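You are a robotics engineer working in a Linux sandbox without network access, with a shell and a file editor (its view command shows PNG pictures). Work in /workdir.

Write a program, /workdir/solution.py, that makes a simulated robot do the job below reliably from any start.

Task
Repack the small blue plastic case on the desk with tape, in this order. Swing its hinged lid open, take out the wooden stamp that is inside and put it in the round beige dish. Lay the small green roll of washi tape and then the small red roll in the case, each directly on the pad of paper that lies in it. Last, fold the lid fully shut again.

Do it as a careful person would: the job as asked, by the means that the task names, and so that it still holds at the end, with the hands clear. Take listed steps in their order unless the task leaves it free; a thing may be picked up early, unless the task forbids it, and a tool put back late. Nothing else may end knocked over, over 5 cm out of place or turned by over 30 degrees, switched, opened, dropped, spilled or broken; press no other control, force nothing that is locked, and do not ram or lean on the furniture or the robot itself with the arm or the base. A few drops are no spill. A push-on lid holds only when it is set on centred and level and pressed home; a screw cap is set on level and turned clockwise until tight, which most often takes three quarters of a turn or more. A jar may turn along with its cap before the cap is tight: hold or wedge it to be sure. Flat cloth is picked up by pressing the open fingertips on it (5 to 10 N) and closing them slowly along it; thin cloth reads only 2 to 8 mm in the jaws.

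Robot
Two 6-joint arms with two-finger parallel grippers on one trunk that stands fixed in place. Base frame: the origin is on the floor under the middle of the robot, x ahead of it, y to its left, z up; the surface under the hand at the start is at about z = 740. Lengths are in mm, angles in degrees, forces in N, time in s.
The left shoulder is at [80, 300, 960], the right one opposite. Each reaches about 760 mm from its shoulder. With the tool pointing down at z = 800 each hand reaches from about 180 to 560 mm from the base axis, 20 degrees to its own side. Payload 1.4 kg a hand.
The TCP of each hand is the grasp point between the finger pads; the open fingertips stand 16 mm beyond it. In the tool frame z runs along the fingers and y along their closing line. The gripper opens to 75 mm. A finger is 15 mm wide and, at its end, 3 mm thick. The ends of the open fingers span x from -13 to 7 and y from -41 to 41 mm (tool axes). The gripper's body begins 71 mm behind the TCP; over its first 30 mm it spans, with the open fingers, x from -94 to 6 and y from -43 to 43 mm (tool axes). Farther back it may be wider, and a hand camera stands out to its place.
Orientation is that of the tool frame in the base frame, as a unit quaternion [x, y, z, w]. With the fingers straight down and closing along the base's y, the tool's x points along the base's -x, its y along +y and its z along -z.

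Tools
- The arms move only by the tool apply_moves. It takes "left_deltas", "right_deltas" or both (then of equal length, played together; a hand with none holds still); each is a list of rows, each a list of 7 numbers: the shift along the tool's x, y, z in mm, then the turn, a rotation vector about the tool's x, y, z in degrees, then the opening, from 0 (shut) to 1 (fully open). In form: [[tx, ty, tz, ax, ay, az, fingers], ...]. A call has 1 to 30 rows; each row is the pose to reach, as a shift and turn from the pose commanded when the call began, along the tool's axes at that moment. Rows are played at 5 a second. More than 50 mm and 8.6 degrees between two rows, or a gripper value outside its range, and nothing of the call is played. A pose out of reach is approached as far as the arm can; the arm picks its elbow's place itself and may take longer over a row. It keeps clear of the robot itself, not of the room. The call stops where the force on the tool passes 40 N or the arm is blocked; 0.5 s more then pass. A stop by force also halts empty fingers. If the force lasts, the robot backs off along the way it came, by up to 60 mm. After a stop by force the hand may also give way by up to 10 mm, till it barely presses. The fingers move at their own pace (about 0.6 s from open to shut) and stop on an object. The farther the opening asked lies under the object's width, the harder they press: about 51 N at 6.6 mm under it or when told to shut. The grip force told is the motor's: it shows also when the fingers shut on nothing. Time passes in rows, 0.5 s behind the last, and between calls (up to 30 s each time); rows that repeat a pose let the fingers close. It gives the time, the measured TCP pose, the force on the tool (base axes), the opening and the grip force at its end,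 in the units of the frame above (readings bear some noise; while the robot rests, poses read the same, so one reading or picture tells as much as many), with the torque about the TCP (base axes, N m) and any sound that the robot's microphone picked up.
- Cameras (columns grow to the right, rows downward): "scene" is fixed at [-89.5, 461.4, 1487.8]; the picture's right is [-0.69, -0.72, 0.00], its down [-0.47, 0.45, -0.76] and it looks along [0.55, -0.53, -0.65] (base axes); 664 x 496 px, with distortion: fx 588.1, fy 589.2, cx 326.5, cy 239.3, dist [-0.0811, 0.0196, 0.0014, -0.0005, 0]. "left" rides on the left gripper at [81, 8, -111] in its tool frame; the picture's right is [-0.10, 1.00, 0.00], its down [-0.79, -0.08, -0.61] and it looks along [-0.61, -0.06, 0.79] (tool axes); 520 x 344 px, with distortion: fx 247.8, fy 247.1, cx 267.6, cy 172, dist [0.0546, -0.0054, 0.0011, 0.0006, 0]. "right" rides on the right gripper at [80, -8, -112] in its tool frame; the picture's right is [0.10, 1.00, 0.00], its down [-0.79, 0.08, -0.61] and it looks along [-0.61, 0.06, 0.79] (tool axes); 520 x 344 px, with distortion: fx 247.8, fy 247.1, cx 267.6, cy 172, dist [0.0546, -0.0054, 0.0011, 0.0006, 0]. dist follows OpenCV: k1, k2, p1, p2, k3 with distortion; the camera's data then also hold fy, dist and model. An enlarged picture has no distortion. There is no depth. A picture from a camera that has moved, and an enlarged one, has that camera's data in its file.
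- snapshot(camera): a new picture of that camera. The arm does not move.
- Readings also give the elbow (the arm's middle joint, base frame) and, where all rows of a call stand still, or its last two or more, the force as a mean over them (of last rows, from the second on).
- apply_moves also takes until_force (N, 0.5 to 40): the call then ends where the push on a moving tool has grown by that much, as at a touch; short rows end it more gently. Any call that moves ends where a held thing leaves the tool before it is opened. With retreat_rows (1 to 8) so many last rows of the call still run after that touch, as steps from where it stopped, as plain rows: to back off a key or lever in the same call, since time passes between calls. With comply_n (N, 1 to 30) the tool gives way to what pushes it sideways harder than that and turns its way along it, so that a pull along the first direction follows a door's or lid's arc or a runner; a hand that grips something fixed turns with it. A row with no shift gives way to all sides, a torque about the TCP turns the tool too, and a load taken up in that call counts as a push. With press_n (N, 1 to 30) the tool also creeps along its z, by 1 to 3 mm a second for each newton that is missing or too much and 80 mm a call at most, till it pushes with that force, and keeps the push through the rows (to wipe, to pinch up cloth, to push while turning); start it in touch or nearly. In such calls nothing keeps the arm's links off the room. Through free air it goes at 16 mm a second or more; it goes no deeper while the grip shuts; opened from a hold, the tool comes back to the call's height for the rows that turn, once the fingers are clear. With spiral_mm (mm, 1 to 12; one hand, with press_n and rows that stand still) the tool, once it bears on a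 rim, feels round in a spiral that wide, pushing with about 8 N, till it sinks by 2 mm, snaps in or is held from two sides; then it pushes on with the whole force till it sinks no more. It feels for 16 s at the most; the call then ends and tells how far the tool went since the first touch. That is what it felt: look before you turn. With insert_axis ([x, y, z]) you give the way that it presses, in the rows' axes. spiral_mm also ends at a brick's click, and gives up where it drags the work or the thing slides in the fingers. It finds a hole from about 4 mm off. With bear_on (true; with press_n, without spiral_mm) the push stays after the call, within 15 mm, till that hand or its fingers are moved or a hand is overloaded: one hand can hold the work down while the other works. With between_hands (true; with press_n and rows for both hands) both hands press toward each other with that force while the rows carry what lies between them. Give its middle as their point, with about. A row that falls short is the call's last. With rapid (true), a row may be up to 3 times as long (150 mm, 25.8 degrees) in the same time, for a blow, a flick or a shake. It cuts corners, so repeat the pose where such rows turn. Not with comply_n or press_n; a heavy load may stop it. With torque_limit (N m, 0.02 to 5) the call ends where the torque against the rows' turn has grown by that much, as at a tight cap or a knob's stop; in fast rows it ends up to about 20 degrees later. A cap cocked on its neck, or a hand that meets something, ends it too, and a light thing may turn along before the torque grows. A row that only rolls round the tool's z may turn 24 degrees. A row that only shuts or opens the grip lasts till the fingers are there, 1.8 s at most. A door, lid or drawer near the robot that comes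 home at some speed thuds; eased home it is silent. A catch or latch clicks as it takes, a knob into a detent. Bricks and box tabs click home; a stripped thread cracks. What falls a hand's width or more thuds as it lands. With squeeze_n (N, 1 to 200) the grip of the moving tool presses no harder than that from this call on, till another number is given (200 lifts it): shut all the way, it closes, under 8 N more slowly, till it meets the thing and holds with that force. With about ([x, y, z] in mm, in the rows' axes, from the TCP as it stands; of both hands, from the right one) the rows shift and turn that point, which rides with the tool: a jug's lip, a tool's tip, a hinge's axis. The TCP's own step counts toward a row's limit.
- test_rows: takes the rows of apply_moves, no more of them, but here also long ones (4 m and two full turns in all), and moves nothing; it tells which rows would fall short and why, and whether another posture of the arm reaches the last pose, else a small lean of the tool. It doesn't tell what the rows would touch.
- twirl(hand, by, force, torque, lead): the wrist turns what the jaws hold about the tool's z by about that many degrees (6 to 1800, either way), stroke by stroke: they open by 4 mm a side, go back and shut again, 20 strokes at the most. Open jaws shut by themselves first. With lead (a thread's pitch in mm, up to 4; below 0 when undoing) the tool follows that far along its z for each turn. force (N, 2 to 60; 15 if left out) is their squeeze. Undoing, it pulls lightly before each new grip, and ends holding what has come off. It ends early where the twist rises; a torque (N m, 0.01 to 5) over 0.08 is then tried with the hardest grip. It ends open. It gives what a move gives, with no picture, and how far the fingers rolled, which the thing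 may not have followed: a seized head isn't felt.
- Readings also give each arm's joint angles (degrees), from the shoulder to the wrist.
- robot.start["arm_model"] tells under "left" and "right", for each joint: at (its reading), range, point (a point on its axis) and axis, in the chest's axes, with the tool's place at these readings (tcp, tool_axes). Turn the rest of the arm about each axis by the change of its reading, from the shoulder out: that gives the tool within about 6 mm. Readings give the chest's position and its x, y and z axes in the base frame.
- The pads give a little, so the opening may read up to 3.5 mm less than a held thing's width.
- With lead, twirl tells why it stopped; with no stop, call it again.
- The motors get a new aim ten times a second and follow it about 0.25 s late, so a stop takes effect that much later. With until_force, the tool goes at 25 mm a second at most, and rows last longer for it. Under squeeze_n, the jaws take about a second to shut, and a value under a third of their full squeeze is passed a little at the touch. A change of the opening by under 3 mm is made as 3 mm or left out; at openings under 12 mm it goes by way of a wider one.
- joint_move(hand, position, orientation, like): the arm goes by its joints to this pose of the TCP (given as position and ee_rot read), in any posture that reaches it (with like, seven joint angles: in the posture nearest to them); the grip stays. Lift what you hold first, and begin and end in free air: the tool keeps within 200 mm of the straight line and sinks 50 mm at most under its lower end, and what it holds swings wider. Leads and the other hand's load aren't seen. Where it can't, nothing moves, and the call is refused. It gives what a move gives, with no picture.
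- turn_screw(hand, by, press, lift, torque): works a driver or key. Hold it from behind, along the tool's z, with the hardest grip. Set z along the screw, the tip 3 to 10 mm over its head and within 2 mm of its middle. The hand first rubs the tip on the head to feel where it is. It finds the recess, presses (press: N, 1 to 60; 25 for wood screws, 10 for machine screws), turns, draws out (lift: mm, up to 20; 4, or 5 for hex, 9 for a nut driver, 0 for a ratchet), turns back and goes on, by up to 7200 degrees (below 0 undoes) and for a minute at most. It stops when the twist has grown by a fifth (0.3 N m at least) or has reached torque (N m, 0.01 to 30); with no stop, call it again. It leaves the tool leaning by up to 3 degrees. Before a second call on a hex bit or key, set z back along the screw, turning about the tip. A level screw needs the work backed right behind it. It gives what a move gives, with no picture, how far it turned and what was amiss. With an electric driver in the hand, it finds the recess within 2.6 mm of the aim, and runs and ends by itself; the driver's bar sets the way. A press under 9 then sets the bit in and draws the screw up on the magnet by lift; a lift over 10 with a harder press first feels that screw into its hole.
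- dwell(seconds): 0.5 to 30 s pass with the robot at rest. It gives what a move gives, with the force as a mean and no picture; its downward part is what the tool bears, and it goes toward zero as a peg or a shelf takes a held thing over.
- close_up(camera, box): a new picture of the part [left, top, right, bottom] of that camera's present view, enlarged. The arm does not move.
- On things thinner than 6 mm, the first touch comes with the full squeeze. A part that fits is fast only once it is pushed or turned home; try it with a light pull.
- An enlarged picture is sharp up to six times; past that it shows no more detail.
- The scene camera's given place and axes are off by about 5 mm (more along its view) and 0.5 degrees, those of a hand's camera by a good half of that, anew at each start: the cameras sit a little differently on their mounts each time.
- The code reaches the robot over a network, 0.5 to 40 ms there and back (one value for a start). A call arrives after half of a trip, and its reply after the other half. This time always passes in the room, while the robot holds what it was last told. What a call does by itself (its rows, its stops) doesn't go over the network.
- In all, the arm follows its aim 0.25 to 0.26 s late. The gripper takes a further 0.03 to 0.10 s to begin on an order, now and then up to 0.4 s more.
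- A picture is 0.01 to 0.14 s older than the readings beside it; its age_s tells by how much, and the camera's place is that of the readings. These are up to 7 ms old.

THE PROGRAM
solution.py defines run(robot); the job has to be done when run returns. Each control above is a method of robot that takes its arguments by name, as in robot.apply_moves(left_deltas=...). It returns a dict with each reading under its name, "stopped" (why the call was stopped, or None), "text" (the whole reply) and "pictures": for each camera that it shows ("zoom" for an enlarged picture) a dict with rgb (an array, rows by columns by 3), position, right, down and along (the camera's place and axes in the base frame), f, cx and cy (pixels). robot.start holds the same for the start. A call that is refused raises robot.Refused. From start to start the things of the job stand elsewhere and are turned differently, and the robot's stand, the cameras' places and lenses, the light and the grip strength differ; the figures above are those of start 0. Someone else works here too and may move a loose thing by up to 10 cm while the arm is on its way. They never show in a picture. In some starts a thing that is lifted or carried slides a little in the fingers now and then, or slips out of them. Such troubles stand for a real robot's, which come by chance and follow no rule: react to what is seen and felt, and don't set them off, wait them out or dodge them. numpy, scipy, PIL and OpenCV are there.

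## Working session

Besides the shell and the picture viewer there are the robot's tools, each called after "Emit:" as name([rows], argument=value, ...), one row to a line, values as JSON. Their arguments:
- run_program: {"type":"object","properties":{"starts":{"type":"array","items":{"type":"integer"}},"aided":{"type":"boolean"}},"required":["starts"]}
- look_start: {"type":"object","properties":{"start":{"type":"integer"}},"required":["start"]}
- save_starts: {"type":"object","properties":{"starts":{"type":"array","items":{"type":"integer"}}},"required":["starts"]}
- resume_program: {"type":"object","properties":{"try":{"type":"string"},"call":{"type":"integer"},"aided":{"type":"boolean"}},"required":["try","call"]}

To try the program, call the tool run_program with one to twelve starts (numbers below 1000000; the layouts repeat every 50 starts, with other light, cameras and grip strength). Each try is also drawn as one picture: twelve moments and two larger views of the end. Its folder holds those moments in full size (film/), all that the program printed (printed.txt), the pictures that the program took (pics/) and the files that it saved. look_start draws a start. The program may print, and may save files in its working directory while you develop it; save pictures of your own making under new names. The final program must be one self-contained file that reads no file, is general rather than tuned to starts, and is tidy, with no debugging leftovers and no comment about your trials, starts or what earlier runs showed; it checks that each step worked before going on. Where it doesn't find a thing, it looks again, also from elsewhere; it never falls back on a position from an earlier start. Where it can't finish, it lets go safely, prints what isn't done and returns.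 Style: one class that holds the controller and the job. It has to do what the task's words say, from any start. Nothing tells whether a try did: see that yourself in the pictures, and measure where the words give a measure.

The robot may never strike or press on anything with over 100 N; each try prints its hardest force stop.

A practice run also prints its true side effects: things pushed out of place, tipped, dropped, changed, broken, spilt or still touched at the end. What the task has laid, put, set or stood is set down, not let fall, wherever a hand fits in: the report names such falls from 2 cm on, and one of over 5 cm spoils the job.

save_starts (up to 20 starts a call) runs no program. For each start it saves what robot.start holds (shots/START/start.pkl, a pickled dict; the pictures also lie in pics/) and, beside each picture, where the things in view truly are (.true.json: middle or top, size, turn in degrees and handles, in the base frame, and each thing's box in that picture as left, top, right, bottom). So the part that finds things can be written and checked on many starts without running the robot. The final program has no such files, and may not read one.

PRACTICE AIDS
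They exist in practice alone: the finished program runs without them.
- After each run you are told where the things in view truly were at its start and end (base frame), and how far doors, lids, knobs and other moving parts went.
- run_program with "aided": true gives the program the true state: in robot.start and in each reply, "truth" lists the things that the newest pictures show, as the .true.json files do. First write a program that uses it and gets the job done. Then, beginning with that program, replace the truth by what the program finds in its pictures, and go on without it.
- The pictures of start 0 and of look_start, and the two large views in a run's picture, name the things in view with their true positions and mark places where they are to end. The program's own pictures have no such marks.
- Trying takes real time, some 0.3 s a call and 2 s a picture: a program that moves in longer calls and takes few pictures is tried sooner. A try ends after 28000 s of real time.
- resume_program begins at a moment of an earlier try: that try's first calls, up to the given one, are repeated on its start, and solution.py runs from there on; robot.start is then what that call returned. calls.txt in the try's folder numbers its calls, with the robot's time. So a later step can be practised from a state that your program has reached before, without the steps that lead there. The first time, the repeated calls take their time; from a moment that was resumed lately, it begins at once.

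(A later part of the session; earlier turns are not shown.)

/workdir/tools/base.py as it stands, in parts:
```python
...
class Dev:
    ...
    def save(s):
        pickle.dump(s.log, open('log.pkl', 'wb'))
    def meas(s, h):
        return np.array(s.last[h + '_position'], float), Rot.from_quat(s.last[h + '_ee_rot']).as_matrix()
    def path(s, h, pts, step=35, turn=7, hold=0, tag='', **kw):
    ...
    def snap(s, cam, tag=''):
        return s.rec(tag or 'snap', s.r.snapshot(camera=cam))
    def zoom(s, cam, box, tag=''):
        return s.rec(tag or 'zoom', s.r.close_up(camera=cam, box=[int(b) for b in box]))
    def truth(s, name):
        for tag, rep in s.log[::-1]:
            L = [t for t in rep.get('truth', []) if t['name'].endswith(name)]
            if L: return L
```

View /workdir/view/m.png

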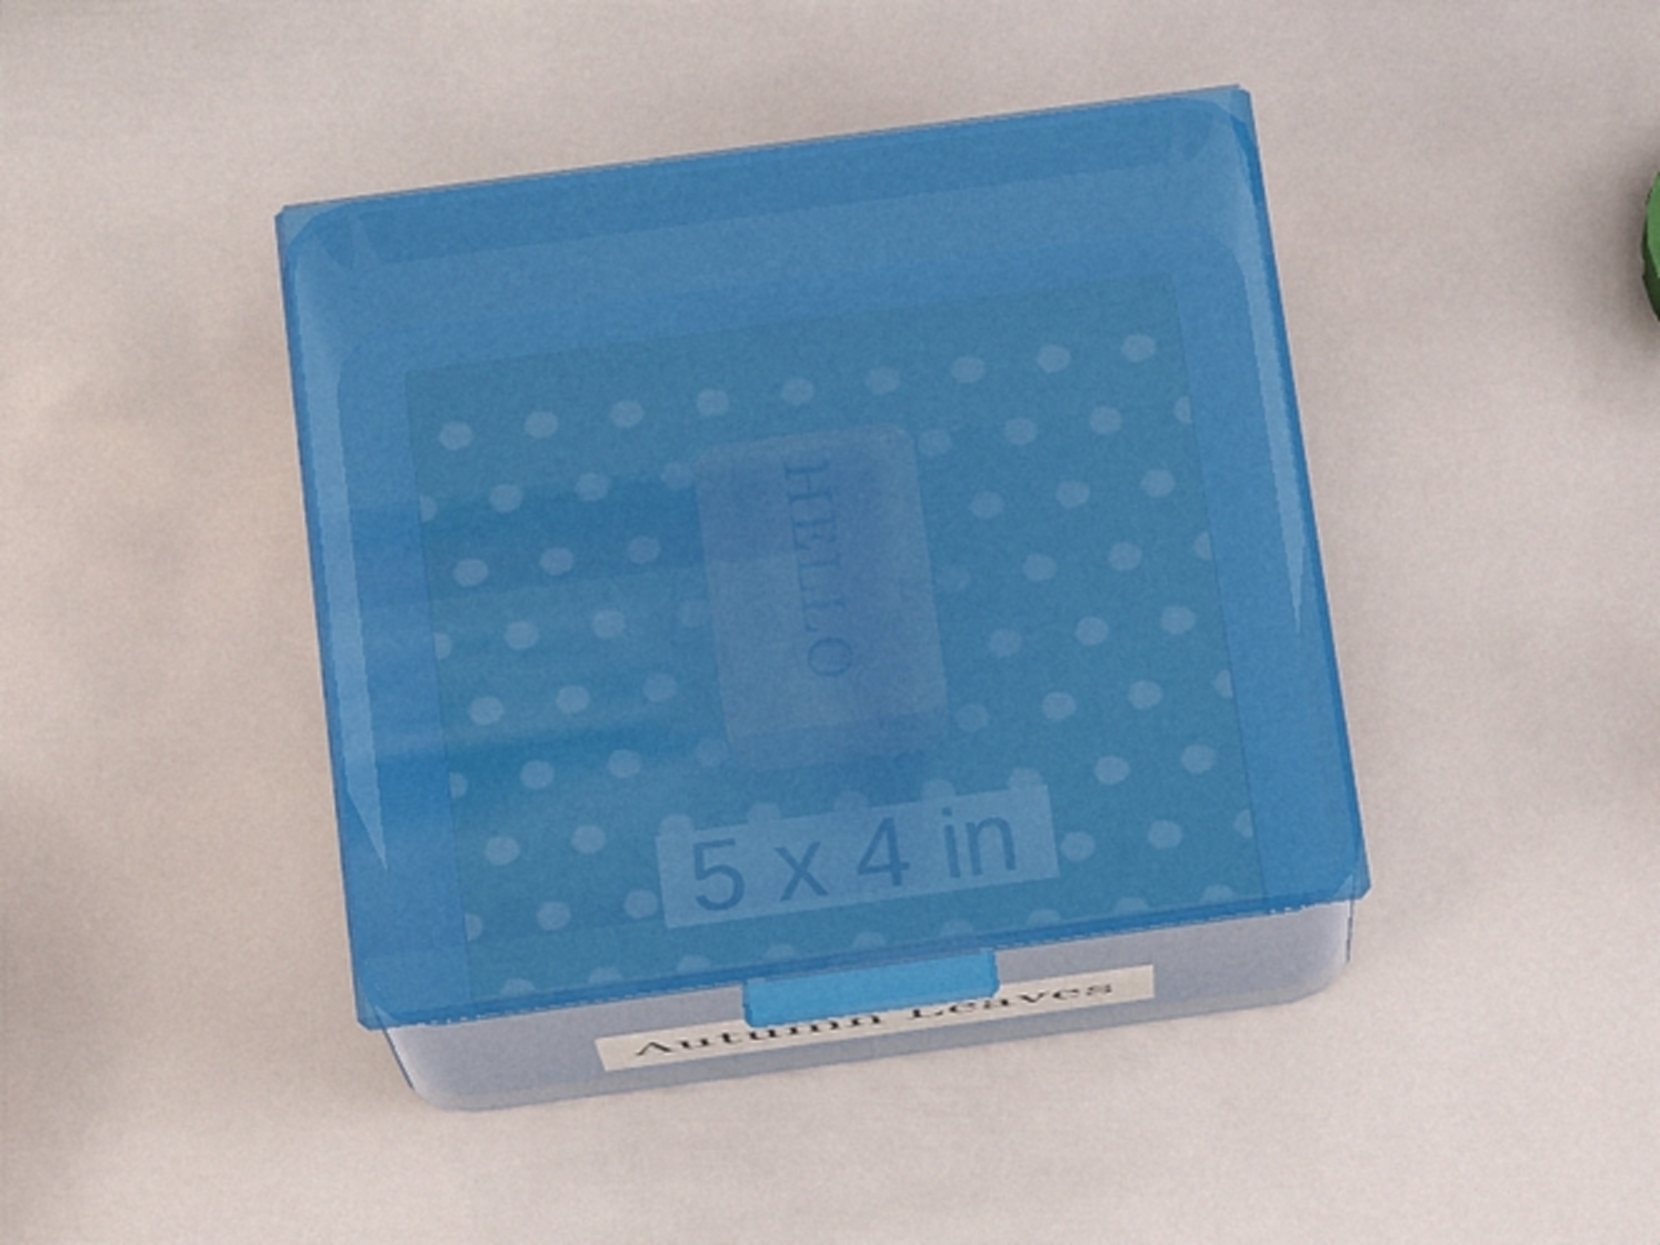

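View /workdir/view/m2.png

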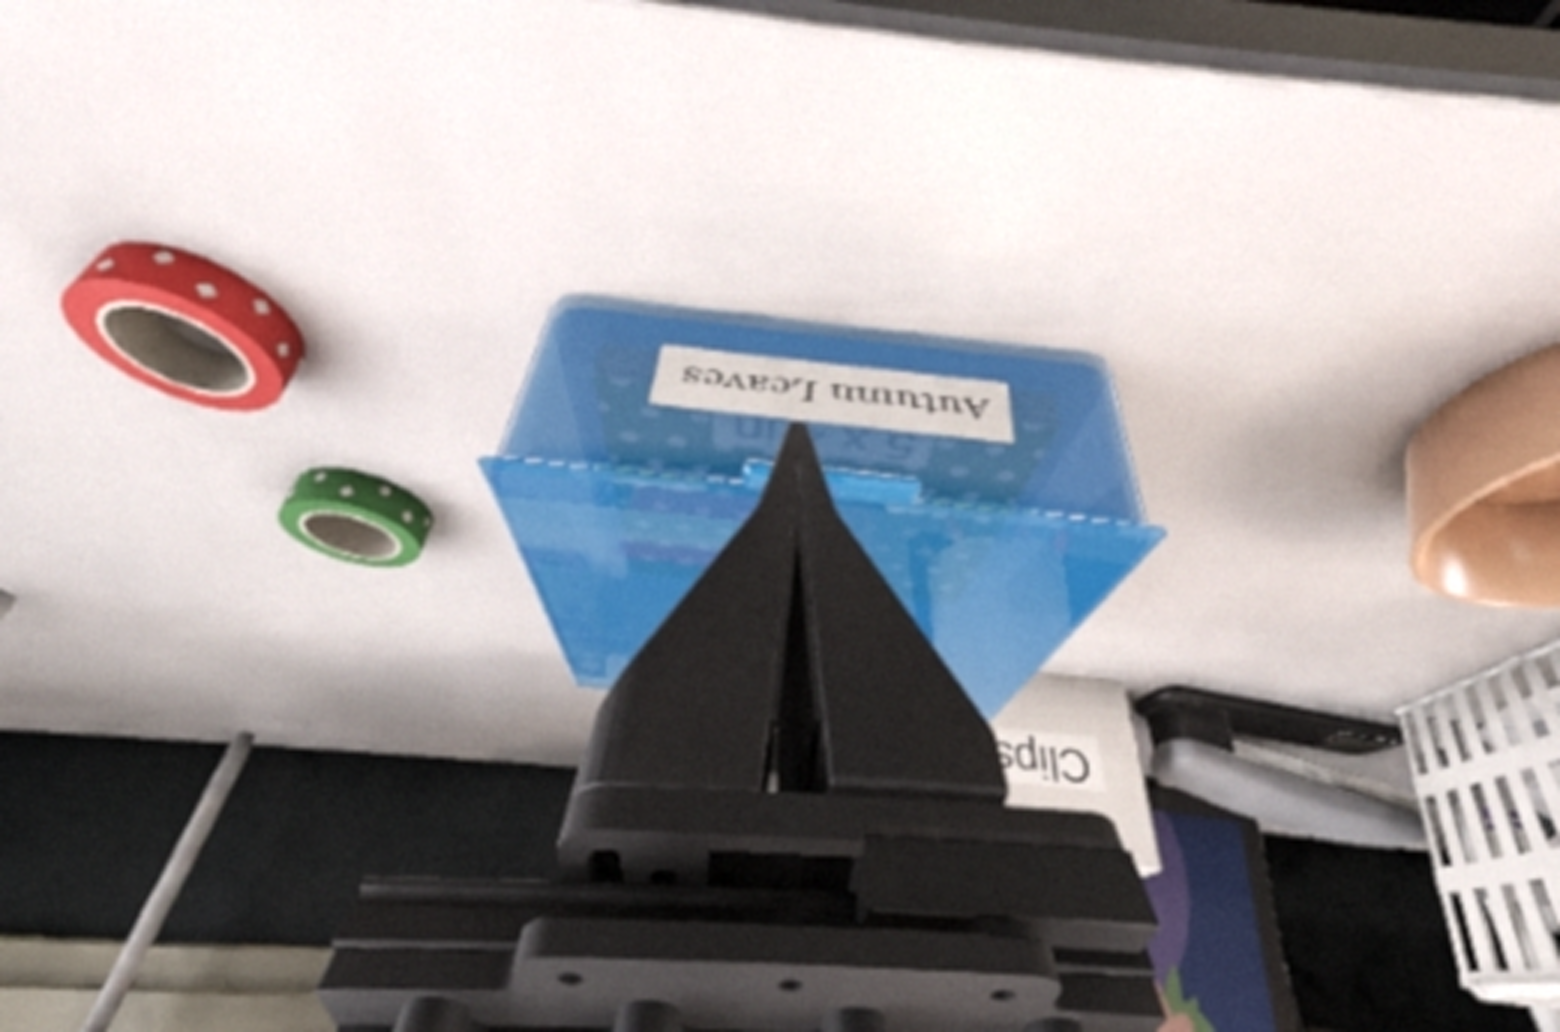

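```bash
cd /workdir; cat > tools/geo.py <<'E'
import numpy as np, cv2, pickle
from scipy.spatial.transform import Rotation as Rot
np.set_printoptions(precision=1,suppress=True,linewidth=200)
def K(p): return np.array([[p['f'],0,p['cx']],[0,p.get('fy',p['f']),p['cy']],[0,0,1.]])
def D(p): return np.array(p.get('dist',np.zeros(5)),float)
def Rc(p): return Rot.from_matrix(np.array([p['right'],p['down'],p['along']]).T).as_matrix()
def rays(p,uv):
    n=cv2.undistortPoints(np.array(uv,float).reshape(-1,1,2),K(p),D(p)).reshape(-1,2)
    return np.c_[n,np.ones(len(n))]@Rc(p).T
def onz(p,uv,z):
    r=rays(p,uv); return p['position']+r*((z-p['position'][2])/r[:,2])[:,None]
def onx(p,uv,x):
    r=rays(p,uv); return p['position']+r*((x-p['position'][0])/r[:,0])[:,None]
def proj(p,X):
    c=(np.array(X,float).reshape(-1,3)-p['position'])@Rc(p)
    return cv2.projectPoints(c,np.zeros(3),np.zeros(3),K(p),D(p))[0].reshape(-1,2)
def pics(run):
    L=pickle.load(open(f'runs/{run}/log.pkl','rb'))
    return L
def pnp(p,X,uv):
    R=Rc(p).T; rv=cv2.Rodrigues(R)[0]; tv=(-R@p['position']).reshape(3,1)
    ok,rv,tv=cv2.solvePnP(np.array(X,float),np.array(uv,float),K(p),D(p),rv.copy(),tv.copy(),True)
    R=cv2.Rodrigues(rv)[0]; q=dict(p); q['position']=(-R.T@tv).ravel(); q['right'],q['down'],q['along']=R
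    return q
E
python3 - <<'E'
import sys; sys.path.insert(0,'tools')
from geo import *
L=pics('004_start9')
p=L[1][1]['pictures']['zoom']
print(onz(p,np.array([[275,207],[1250,84],[1372,895],[358,1030],[745,1028],[999,995],[995,950],[742,985]])/2.5,799))
print('stamp',onz(p,np.array([[693,447],[915,422],[945,700],[725,730]])/2.5,786))
print('pad',onz(p,np.array([[405,372],[1172,275]])/2.5,756))
print('label',onx(p,np.array([[597,1037],[1152,965],[1154,997],[606,1072]])/2.5,390-6))
p=L[11][1]['pictures']['right']; r=L[10][1]
X=[[389,-11,799],[389,151,799],[531,151,799],[531,-11,799],[416,-107,755],[510,-100,755]]
uv=np.array([[478,460],[1166,532],[990,718],[580,686],[177,350],[350,535]])/3-1/3
q=pnp(p,X,uv); print(proj(q,X)-uv)
print(q['position']-p['position'],Rot.from_matrix(Rc(q)@Rc(p).T).as_rotvec(degrees=True))
tcp=np.array(r['right_position']); print('tcp err',q['position']+Rc(q)@Rc(p).T@(tcp-p['position'])-tcp)
print('label',onx(q,np.array([[661,345],[1007,382],[1014,443],[648,403]])/3-1/3,391))
print('tab',onz(q,np.array([[745,458],[920,477]])/3-1/3,796))
R=Rot.from_quat(r['right_ee_rot']).as_matrix()
print('tip px',proj(p,[tcp,tcp+R@[7,0,16],tcp+R@[0,0,16],tcp+R@[-7,0,16]])*3+1)
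E
```

```text
[[531.5 155.  799. ]
 [531.4  -5.5 799. ]
 [391.6  -5.5 799. ]
 [391.4 155.  799. ]
 [383.5  94.9 799. ]
 [383.4  54.8 799. ]
 [390.7  54.5 799. ]
 [390.5  94.6 799. ]]
stamp [[485.8  92.6 786. ]
 [485.2  56.1 786. ]
 [437.1  57.2 786. ]
 [436.9  92.9 786. ]]
pad [[517.2 140.4 756. ]
 [517.    9.6 756. ]]
label [[384.  117.8 803.2]
 [384.   30.5 802.5]
 [384.   30.3 783.4]
 [384.  118.3 781.9]]
[[-0.6  0.1]
 [ 1.8 -0.5]
 [-1.5 -0.2]
 [-2.5 -1.1]
 [ 1.2  1.4]
 [ 0.1 -0. ]]
[ 0.  -6.5 -5.3] [-0.5 -0.   0.7]
tcp err [-0.  -5.8 -5.3]
label [[391.   23.3 754.6]
 [391.  116.7 754. ]
 [391.  116.4 775.3]
 [391.   23.1 775. ]]
tab [[381.7  48.9 796. ]
 [382.   89.1 796. ]]
tip px [[809.1 493.3]
 [812.4 416.9]
 [808.8 447. ]
 [805.3 475.4]]
```

```bash
cd /workdir; cat > tools/kin.py <<'E'
import numpy as np, pickle
from scipy.spatial.transform import Rotation as Rot
from scipy.optimize import least_squares
np.set_printoptions(precision=1,suppress=True,linewidth=200)
M=pickle.load(open('/workdir/shots/0/start.pkl','rb'))['arm_model']
J=[0,1,3,4,5,6]
DOWN = np.diag([-1.0, 1.0, -1.0])
def rot(a,d): return Rot.from_euler(a,d,degrees=True).as_matrix()
def pose(yaw=0,pitch=0,roll=0): return rot('z',yaw)@rot('y',-pitch)@DOWN@rot('z',roll)
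def fk(h,q,m=None,pts=False):
    m=m or M[h]; R=np.eye(3); t=np.zeros(3); P=[]
    for j,a in zip(J,q):
        ax=np.array(m['axis'][j]); ax=ax/np.linalg.norm(ax); p=np.array(m['point'][j])
        P.append(R@p+t+[0,0,960])
        r=Rot.from_rotvec(ax*np.radians(a-m['at'][j])).as_matrix()
        t=R@(p-r@p)+t; R=R@r
    T=Rot.from_matrix(np.array(m['tool_axes']).T).as_matrix()
    if pts: return np.array(P)
    return R@np.array(m['tcp'])+t+[0,0,960],R@T
def ik(h,p,R,q0=None):
    m=M[h]; lo,hi=np.array([m['range'][j] for j in J]).T
    q0=np.array([m['at'][j] for j in J]) if q0 is None else np.clip(q0,lo+.1,hi-.1)
    def f(q):
        a,B=fk(h,q); return np.r_[a-p,200*Rot.from_matrix(B@R.T).as_rotvec()]
    s=least_squares(f,q0,bounds=(lo,hi))
    return s.x,np.linalg.norm(s.fun)
E
python3 - <<'E'
import sys; sys.path.insert(0,'tools')
from kin import *
print(fk('right',[56.8, 42.7, 91.5, 25.6, 118.4, 51.6])[0])
for cx,cy in [(410,20),(510,70),(460,-30),(410,70),(410,-30)]:
  for h in ['right','left']:
   for roll in [90,-90]:
    print(cx,cy,h,roll); q=None
    for a,pitch in [(0,70),(45,40),(90,0),(110,-15),(140,-20)]:
        p=np.array([cx+72-150*np.cos(np.radians(a)),cy,797+150*np.sin(np.radians(a))])
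        q,e=ik(h,p,pose(0,pitch,roll),q)
        print('    ',a,pitch,q.round(0),round(e,1),fk(h,q,pts=True)[3].round(0))
E
```

```text
[359.6  68.7 794.7]
410 20 right 90
     0 70 [ 65.  47. 143. -66. 148. 118.] 17.4 [156. -90. 888.]
     45 40 [ 48.  13. 122.  11. 115. 118.] 42.9 [ 259.  -83. 1089.]
     90 0 [ 32.  56.  32.  88.  88. 118.] 23.9 [ 468.  -47. 1178.]
     110 -15 [ 27.  62.  27.  88.  81. 118.] 71.5 [ 502.  -72. 1149.]
     140 -20 [ 24.  74.  14.  87.  79. 118.] 105.0 [ 531.  -88. 1102.]
410 20 right -90
     0 70 [ 72.  49. 118. -26. 154. -43.] 0.0 [161.  19. 911.]
     45 40 [ 60.  31.  93.  33. 124. -37.] 0.0 [ 255.   39. 1099.]
     90 0 [ 41.  63.  19.  88.  91. -50.] 45.6 [ 429.   21. 1175.]
     110 -15 [ 35.  66.  16.  88.  82. -55.] 99.3 [ 465.  -11. 1157.]
     140 -20 [ 32.  73.  14.  81.  80. -59.] 133.4 [ 497.  -30. 1112.]
410 20 left 90
     0 70 [ 70.  45. 128. -37. 152. -46.] 0.0 [159.  23. 908.]
     45 40 [ 57.  23. 105.  27. 123. -40.] 0.0 [ 252.    2. 1098.]
     90 0 [ 38.  59.  26.  88.  90. -53.] 31.9 [ 443.    4. 1178.]
     110 -15 [ 32.  63.  22.  88.  83. -59.] 87.1 [ 478.   34. 1159.]
     140 -20 [ 29.  73.  14.  85.  81. -63.] 121.6 [ 509.   52. 1115.]
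410 20 left -90
     0 70 [ 62.  46. 151. -73. 146. 118.] 11.2 [151. 126. 891.]
     45 40 [ 44.   7. 128.  10. 114. 118.] 31.5 [ 252.  115. 1090.]
     90 0 [ 29.  52.  38.  88.  90. 118.] 9.0 [ 474.   72. 1183.]
     110 -15 [ 24.  59.  32.  88.  82. 117.] 62.9 [ 508.   97. 1153.]
     140 -20 [ 21.  72.  17.  88.  81. 117.] 95.8 [ 540.  112. 1105.]
510 70 right 90
     0 70 [ 57.  51. 118. -46. 142. 117.] 0.0 [242. -25. 895.]
     45 40 [ 44.  34.  91.  20. 115. 118.] 29.7 [ 348.  -20. 1090.]
     90 0 [ 31.  68.  14.  81.  89. 118.] 80.1 [ 489.  -44. 1150.]
     110 -15 [ 27.  71.  14.  79.  81. 118.] 137.0 [ 514.  -71. 1126.]
     140 -20 [ 24.  77.  14.  70.  80. 118.] 175.3 [ 536.  -84. 1077.]
510 70 right -90
     0 70 [ 62.  60.  94. -26. 146. -57.] 0.0 [249.  62. 900.]
     45 40 [ 53.  53.  55.  45. 121. -44.] 0.0 [ 349.   87. 1097.]
     90 0 [ 39.  68.  14.  74.  91. -55.] 109.5 [ 450.   13. 1151.]
     110 -15 [ 34.  70.  14.  72.  82. -57.] 165.4 [ 479.  -16. 1135.]
     140 -20 [ 31.  76.  14.  63.  80. -60.] 201.4 [ 506.  -32. 1089.]
510 70 left 90
     0 70 [ 52.  49. 130. -58. 138. -67.] 0.0 [236.  76. 891.]
     45 40 [ 42.  28. 100.  21. 115. -56.] 0.0 [ 340.   52. 1093.]
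     90 0 [ 28.  66.  14.  86.  91. -64.] 63.8 [ 495.   69. 1168.]
     110 -15 [ 24.  69.  14.  84.  85. -68.] 125.7 [ 516.   93. 1149.]
     140 -20 [ 22.  74.  14.  75.  84. -71.] 164.6 [ 539.  107. 1102.]
510 70 left -90
     0 70 [ 41.  48. 145. -77. 128. 106.] 0.0 [225. 158. 886.]
     45 40 [ 31.  17. 116.  12. 109. 115.] 0.0 [ 332.  136. 1091.]
     90 0 [ 19.  63.  19.  88.  89. 111.] 42.0 [ 523.  136. 1170.]
     110 -15 [ 16.  69.  15.  88.  84. 112.] 104.6 [ 542.  158. 1144.]
     140 -20 [ 15.  75.  14.  79.  82. 113.] 145.2 [ 562.  168. 1094.]
460 -30 right 90
     0 70 [ 54.  46. 146. -70. 139. 115.] 0.0 [ 188. -125.  893.]
     45 40 [ 39.  13. 120.  12. 113. 118.] 15.0 [ 292. -111. 1091.]
     90 0 [ 25.  58.  28.  88.  90. 116.] 26.0 [ 498.  -91. 1176.]
     110 -15 [ 21.  65.  22.  88.  83. 116.] 84.7 [ 525. -117. 1147.]
     140 -20 [ 19.  74.  14.  84.  81. 116.] 122.5 [ 549. -131. 1100.]
460 -30 right -90
     0 70 [ 62.  48. 127. -47. 146. -57.] 0.0 [199. -38. 899.]
     45 40 [ 50.  27. 100.  25. 120. -47.] 0.0 [ 297.  -13. 1096.]
     90 0 [ 34.  64.  17.  88.  91. -58.] 50.8 [ 467.  -27. 1173.]
     110 -15 [ 29.  68.  14.  88.  84. -63.] 109.3 [ 494.  -56. 1154.]
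     140 -20 [ 26.  73.  14.  79.  82. -66.] 146.2 [ 521.  -72. 1108.]
460 -30 left 90
     0 70 [ 66.  52. 112. -32. 149. -52.] 0.0 [203. -24. 903.]
     45 40 [ 55.  38.  83.  34. 122. -42.] 0.0 [ 301.  -48. 1097.]
     90 0 [ 39.  66.  14.  84.  91. -54.] 71.8 [ 445.   -8. 1167.]
     110 -15 [ 34.  69.  14.  82.  82. -58.] 127.5 [ 476.   22. 1149.]
     140 -20 [ 30.  74.  14.  74.  80. -61.] 162.8 [ 505.   39. 1103.]
460 -30 left -90
     0 70 [ 59.  47. 134. -57. 144. 118.] 4.7 [196.  70. 893.]
     45 40 [ 45.  21. 111.  14. 114. 118.] 31.9 [ 301.   63. 1090.]
     90 0 [ 30.  64.  19.  88.  89. 118.] 42.8 [ 485.   53. 1168.]
     110 -15 [ 26.  69.  15.  88.  81. 118.] 98.3 [ 512.   80. 1142.]
     140 -20 [ 23.  75.  14.  80.  80. 118.] 135.7 [ 537.   95. 1093.]
410 70 right 90
     0 70 [ 69.  50. 132. -58. 151. 118.] 23.6 [160. -45. 884.]
     45 40 [ 52.  20. 113.  12. 116. 118.] 55.3 [ 265.  -40. 1087.]
     90 0 [ 35.  61.  23.  88.  87. 118.] 44.5 [ 459.  -17. 1171.]
     110 -15 [ 31.  66.  20.  88.  79. 118.] 87.4 [ 492.  -44. 1143.]
     140 -20 [ 28.  75.  14.  83.  78. 118.] 120.3 [ 519.  -61. 1096.]
410 70 right -90
     0 70 [ 74.  54. 103. -13. 155. -39.] 0.0 [164.  72. 913.]
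     45 40 [ 63.  41.  77.  42. 125. -33.] 0.0 [ 257.   91. 1100.]
     90 0 [ 45.  66.  14.  86.  91. -47.] 65.5 [ 409.   46. 1170.]
     110 -15 [ 39.  68.  14.  84.  81. -52.] 116.9 [ 448.   14. 1153.]
     140 -20 [ 35.  73.  14.  76.  79. -55.] 149.5 [ 481.   -4. 1107.]
410 70 left 90
     0 70 [ 67.  43. 141. -51. 150. -51.] 0.0 [155.  76. 904.]
     45 40 [ 53.  15. 117.  21. 121. -45.] 0.0 [ 249.   53. 1096.]
     90 0 [ 33.  54.  34.  88.  90. -57.] 17.6 [ 460.   39. 1182.]
     110 -15 [ 28.  60.  28.  88.  84. -63.] 74.4 [ 492.   67. 1160.]
     140 -20 [ 25.  72.  15.  88.  83. -67.] 108.2 [ 523.   83. 1117.]
410 70 left -90
     0 70 [ 58.  47. 160. -82. 143. 118.] 1.4 [144. 167. 895.]
     45 40 [ 39.   0. 135.  10. 112. 118.] 15.1 [ 243.  152. 1091.]
     90 0 [ 24.  47.  46.  87.  90. 114.] 0.0 [ 482.  114. 1187.]
     110 -15 [ 20.  56.  37.  88.  83. 112.] 55.3 [ 518.  137. 1156.]
     140 -20 [ 17.  69.  22.  88.  82. 111.] 87.3 [ 551.  149. 1108.]
410 -30 right 90
     0 70 [ 62.  46. 153. -75. 145. 118.] 9.5 [ 150. -134.  892.]
     45 40 [ 43.   6. 130.  10. 113. 118.] 28.4 [ 251. -122. 1090.]
     90 0 [ 28.  51.  40.  88.  90. 118.] 6.1 [ 475.  -79. 1184.]
     110 -15 [ 23.  58.  33.  88.  82. 116.] 61.2 [ 510. -105. 1154.]
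     140 -20 [ 21.  71.  18.  88.  81. 116.] 93.9 [ 542. -119. 1106.]
410 -30 right -90
     0 70 [ 70.  45. 131. -39. 152. -47.] 0.0 [158. -34. 908.]
     45 40 [ 56.  22. 107.  26. 122. -41.] 0.0 [ 252.  -12. 1098.]
     90 0 [ 37.  58.  27.  88.  90. -54.] 28.8 [ 447.  -10. 1179.]
     110 -15 [ 32.  63.  23.  88.  83. -59.] 84.4 [ 481.  -40. 1159.]
     140 -20 [ 28.  73.  14.  86.  81. -63.] 118.8 [ 512.  -58. 1115.]
410 -30 left 90
     0 70 [ 73.  50. 115. -23. 154. -42.] 0.0 [162. -29. 911.]
     45 40 [ 61.  33.  90.  35. 124. -36.] 0.0 [ 255.  -50. 1099.]
     90 0 [ 42.  64.  18.  88.  91. -50.] 49.3 [ 425.  -26. 1174.]
     110 -15 [ 36.  67.  15.  88.  82. -55.] 102.7 [ 461.    6. 1157.]
     140 -20 [ 32.  73.  14.  80.  80. -58.] 136.5 [ 493.   24. 1111.]
410 -30 left -90
     0 70 [ 66.  47. 141. -65. 149. 118.] 18.8 [157.  81. 887.]
     45 40 [ 48.  14. 120.  11. 115. 118.] 45.5 [ 260.   74. 1089.]
     90 0 [ 33.  57.  30.  88.  88. 118.] 27.9 [ 467.   40. 1177.]
     110 -15 [ 28.  63.  25.  88.  80. 118.] 74.3 [ 500.   66. 1148.]
     140 -20 [ 25.  74.  14.  87.  79. 118.] 107.8 [ 528.   82. 1101.]
```

```bash
cd /workdir; cat tools/base.py > solution.py; cat >> solution.py <<'E'
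def proj(p,X):
    v=np.array(X)-p['position']; return np.array([p['cx']+p['f']*(v@p['right'])/(v@p['along']),p['cy']+p['f']*(v@p['down'])/(v@p['along'])])
def run(robot):
    d = Dev(robot); sc=robot.start['pictures']['scene']
    def z():
        p,R=d.meas('right'); u=proj(sc,p-R[:,2]*60); d.zoom('scene',[u[0]-110,u[1]-90,u[0]+110,u[1]+90])
        u=proj(sc,p-R[:,2]*25); d.zoom('scene',[u[0]-55,u[1]-42,u[0]+55,u[1]+42])
    d.path('right', [([400,-250,950], pose(30,20,0)),([420,-50,1000], pose(40,70,-90))], hold=2); z()
    d.path('right', [([420,-50,1000], pose(40,70,-90),0.)], hold=4); z()
    d.path('right', [([420,-50,1000], pose(40,70,0),0.)], hold=2); z()
    d.path('right', [([420,-50,1000], pose(40,70,0),1.)], hold=4); z()
    d.save()
E
```

```text
(no output)
```

Emit:
run_program(starts=[9])

```text
start 9: the program ran to its end; ended at 13 s after 12 calls; force stops 0; side effects: none; picture: runs/005_start9/film.png
truly, at the start (base frame, mm): autumn leaves project case lid middle [459.0, 70.0, 798.0], turned to -0.0 degrees (shut 0.0, open 170.0); rubber stamp middle [460.0, 70.0, 771.0], turned -180.0 degrees; sorting dish middle [397.0, 280.0, 758.0], turned -35.0 degrees; washi tape middle [510.0, -100.0, 747.0], turned 38.0 degrees; paper pad middle [460.0, 70.0, 750.0], turned -90.0 degrees; washi tape middle [416.0, -107.0, 747.0], turned -38.0 degrees; class card middle [400.0, -330.0, 741.0], turned -180.0 degrees; sequin packet middle [536.0, 485.0, 875.0], turned 179.0 degrees; sequin packet middle [532.0, 487.0, 846.0], turned 180.0 degrees; sequin packet middle [536.0, 486.0, 817.0], turned 178.0 degrees; basket middle [535.0, 490.0, 802.0], turned -90.0 degrees; sequin packet middle [531.0, 493.0, 788.0], turned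 -179.0 degrees; stapler arm middle [635.0, 339.0, 781.0], turned to -0.0 degrees (shut 0.0, open 9.0); project case middle [460.0, 70.0, 768.0], turned -90.0 degrees; coloured pencil middle [648.0, 214.0, 910.0], turned -176.0 degrees; sequin packet middle [532.0, 489.0, 759.0], turned -178.0 degrees
truly, at the end (base frame, mm): autumn leaves project case lid middle [459.0, 70.0, 798.0], turned to -0.0 degrees (shut 0.0, open 170.0); rubber stamp middle [460.0, 70.0, 771.0], turned -180.0 degrees; sorting dish middle [397.0, 280.0, 758.0], turned -35.0 degrees; washi tape middle [510.0, -100.0, 747.0], turned 38.0 degrees; paper pad middle [460.0, 70.0, 750.0], turned -90.0 degrees; washi tape middle [416.0, -107.0, 747.0], turned -38.0 degrees; sequin packet middle [536.0, 485.0, 875.0], turned 179.0 degrees; sequin packet middle [532.0, 487.0, 846.0], turned 180.0 degrees; gel pen middle [655.0, -109.0, 979.0], turned -31.0 degrees; sequin packet middle [536.0, 486.0, 817.0], turned 178.0 degrees; gel pen middle [671.0, -105.0, 1006.0], turned -180.0 degrees; basket middle [535.0, 490.0, 802.0], turned -90.0 degrees; sequin packet middle [531.0, 493.0, 788.0], turned -179.0 degrees; gem box middle [665.0, 35.0, 982.0], turned -90.0 degrees; gel pen middle [667.0, -140.0, 1006.0], turned -177.0 degrees; project case middle [460.0, 70.0, 768.0], turned -90.0 degrees
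truly, parts that move: autumn leaves project case lid turns from 0 (shut) to 170 (open) degrees: -0 at the start, -0 to -0 on the way, -0 at the end; stapler arm turns from 0 (shut) to 9 (open) degrees: -0 at the start, -0 to -0 on the way, -0 at the end
 right t 5.3 cmd [ 420.  -50. 1000.] err [ 1.2 -1.4  4.8] [ 0.5 -0.3 -0.8] F [0.8, 0.4, 2.3] w 74.9 q [40.9, -4.4, 0.0, 141.3, -27.3, 91.5, -89.2] [] None ["right joints allow a turn about the tool's z of: [210.0, -20.0]"]
 right t 7.3 cmd [ 420.  -50. 1000.] err [ 0.9 -1.   3.6] [ 0.3 -0.2 -0.7] F [0.7, -0.1, 2.5] w 0.0 q [40.9, -4.4, 0.0, 141.5, -27.4, 91.5, -89.4] [] None ["right joints allow a turn about the tool's z of: [210.0, -20.0]"]
 right t 10.8 cmd [ 420.  -50. 1000.] err [-1.2 -0.8 -3.8] [-0.5  0.2 -0.1] F [-0.8, 0.2, -1.6] w 0.0 q [32.5, -5.0, 0.0, 132.5, -16.8, 83.1, -2.9] [] None ["right joints allow a turn about the tool's z of: [120.0, -110.0]"]
 right t 12.8 cmd [ 420.  -50. 1000.] err [-1.1 -0.6 -3.3] [-0.5  0.2 -0.1] F [-2.5, -0.3, -1.4] w 74.9 q [32.5, -5.0, 0.0, 132.3, -16.7, 83.1, -2.9] [] None ["right joints allow a turn about the tool's z of: [120.0, -110.0]"]
```

```bash
cd /workdir; cat > tools/fing.py <<'E'
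import sys; sys.path.insert(0,'tools')
from geo import *
L=pics('005_start9'); ims=[]
for tag,r in L:
    if tag=='move': m=r
    if tag=='zoom':
        p=r['pictures']['zoom']; im=cv2.convertScaleAbs(p['rgb'][:,:,::-1],alpha=1.5).copy()
        tcp=np.array(m['right_position']); R=Rot.from_quat(m['right_ee_rot']).as_matrix()
        side=abs(R[:,1]@p['along'])>0.6
        a=0 if side else 1
        off=np.zeros(3)
        if side: off[1]=np.sign(-R[:,1]@p['along'])*m['right_width']/2
        for u in range(-100,101,20):
            for w in range(-120,21,20):
                v=off.copy(); v[a]=u; v[2]=w
                x=proj(p,tcp+R@v)[0]; cv2.circle(im,(int(x[0]),int(x[1])),4 if u==0 and w==0 else 2,(0,255,0) if u>0 else (0,0,255),-1)
        ims.append(cv2.resize(im,(660,520)))
cv2.imwrite('view/m.png',np.vstack([np.hstack([ims[i] for i in (0,1,3)]),np.hstack([ims[i] for i in (6,7,5)])]))
E
python3 tools/fing.py
```

```text
(no output)
```

View /workdir/view/m.png

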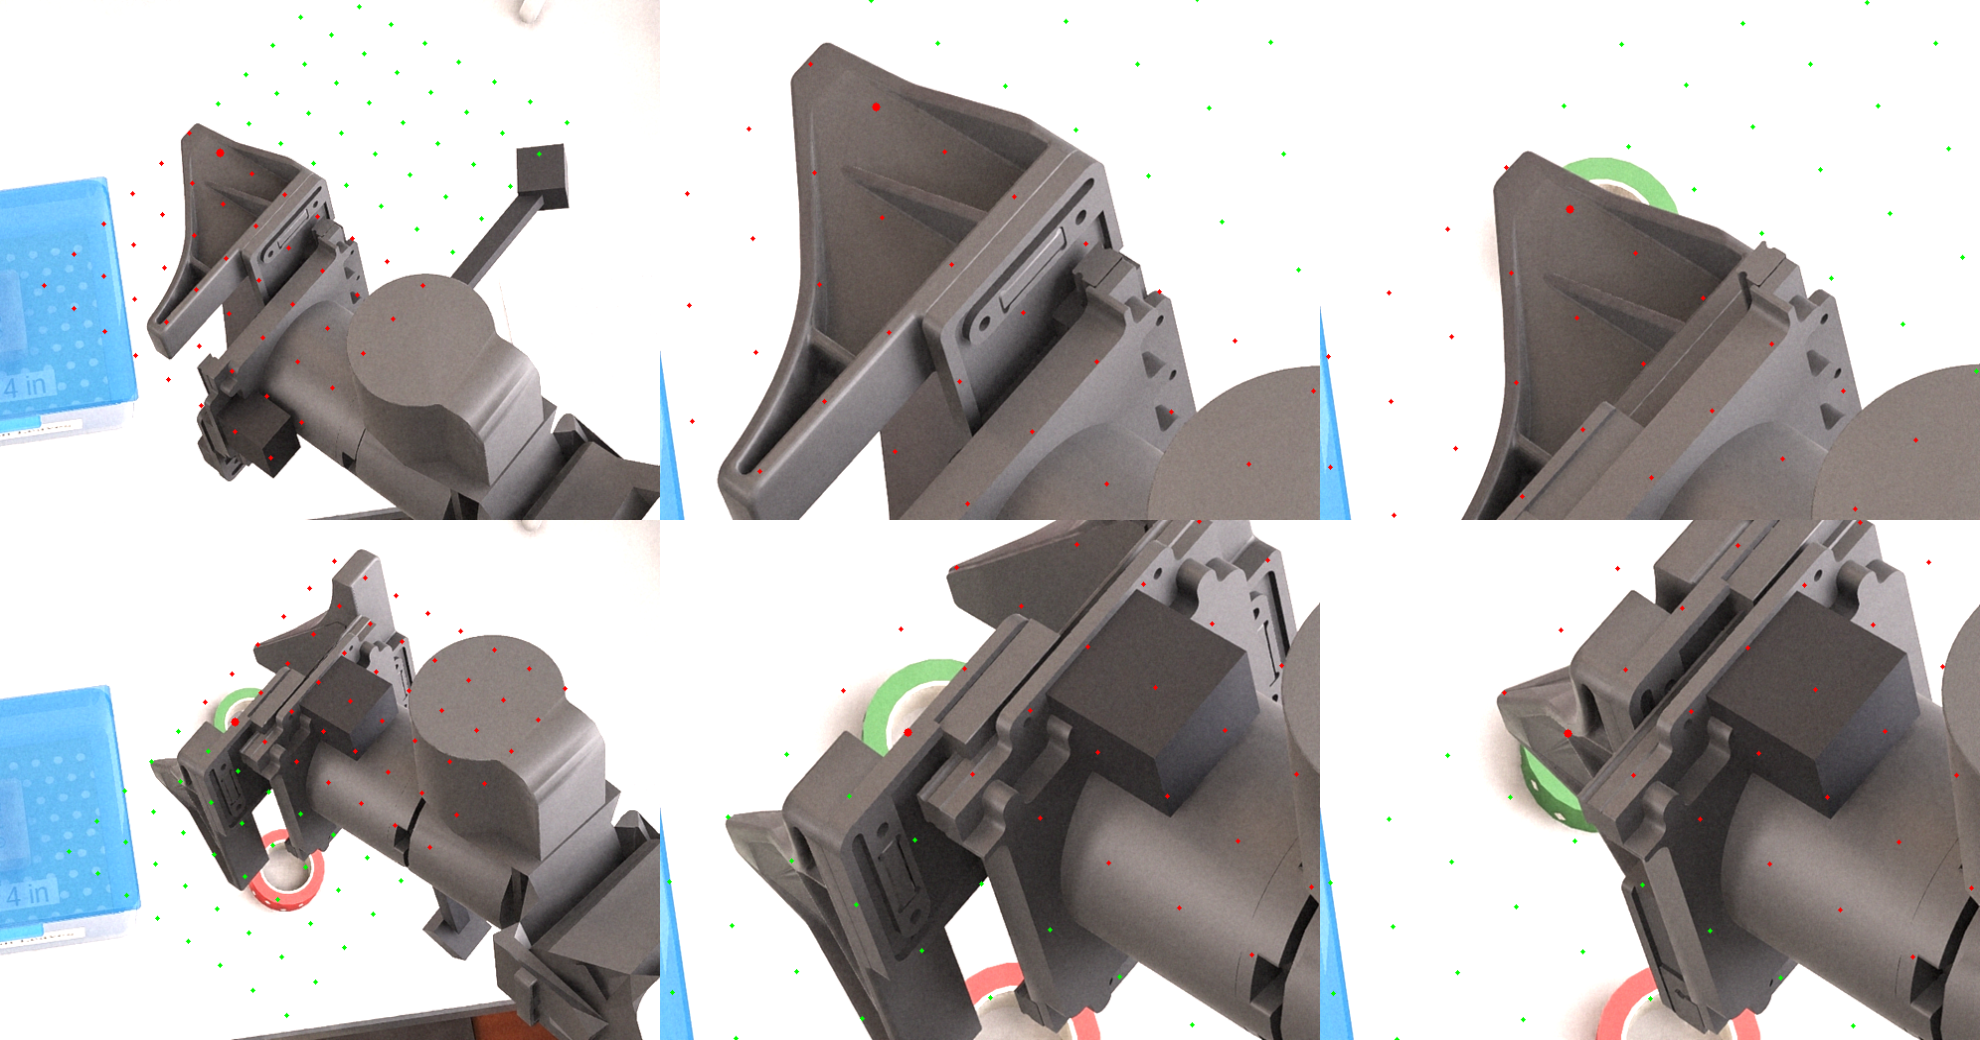

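```bash
cd /workdir; python3 - <<'E'
import sys; sys.path.insert(0,'tools')
from geo import *
d=pickle.load(open('shots/9/start.pkl','rb')); p=d['pictures']['scene']
import cv2
cv2.imwrite('view/m.png',cv2.resize(p['rgb'][:260,:,::-1],None,fx=3,fy=3,interpolation=cv2.INTER_CUBIC))
E
cat tools/base.py > solution.py; cat >> solution.py <<'E'
def run(robot):
    d = Dev(robot)
    c = np.array(d.truth('paper pad')[0]['centre']); c[2] = 0
    for h,sg in (('right',1),('left',-1)):
        home=d.cmd[h]
        for off,yaw,pitch,roll in [([-110,-40,900],25,10,0),([-120,0,880],0,10,0),([-110,0,850],0,25,0),([-105,0,835],0,35,0),([-110,0,865],0,25,0),([-60,-30,880],45,25,0),([-30,0,850],45,30,0),([-110,-40,880],40,30,0),([-100,-40,860],20,45,-50),([-120,-120,880],40,15,0)]:
            d.path(h, [(c + np.array(off)*[1,sg,1], pose(sg*yaw,pitch,sg*roll))], hold=2); d.snap(h)
        d.path(h,[home],hold=1)
    d.save()
E
```

```text
(no output)
```

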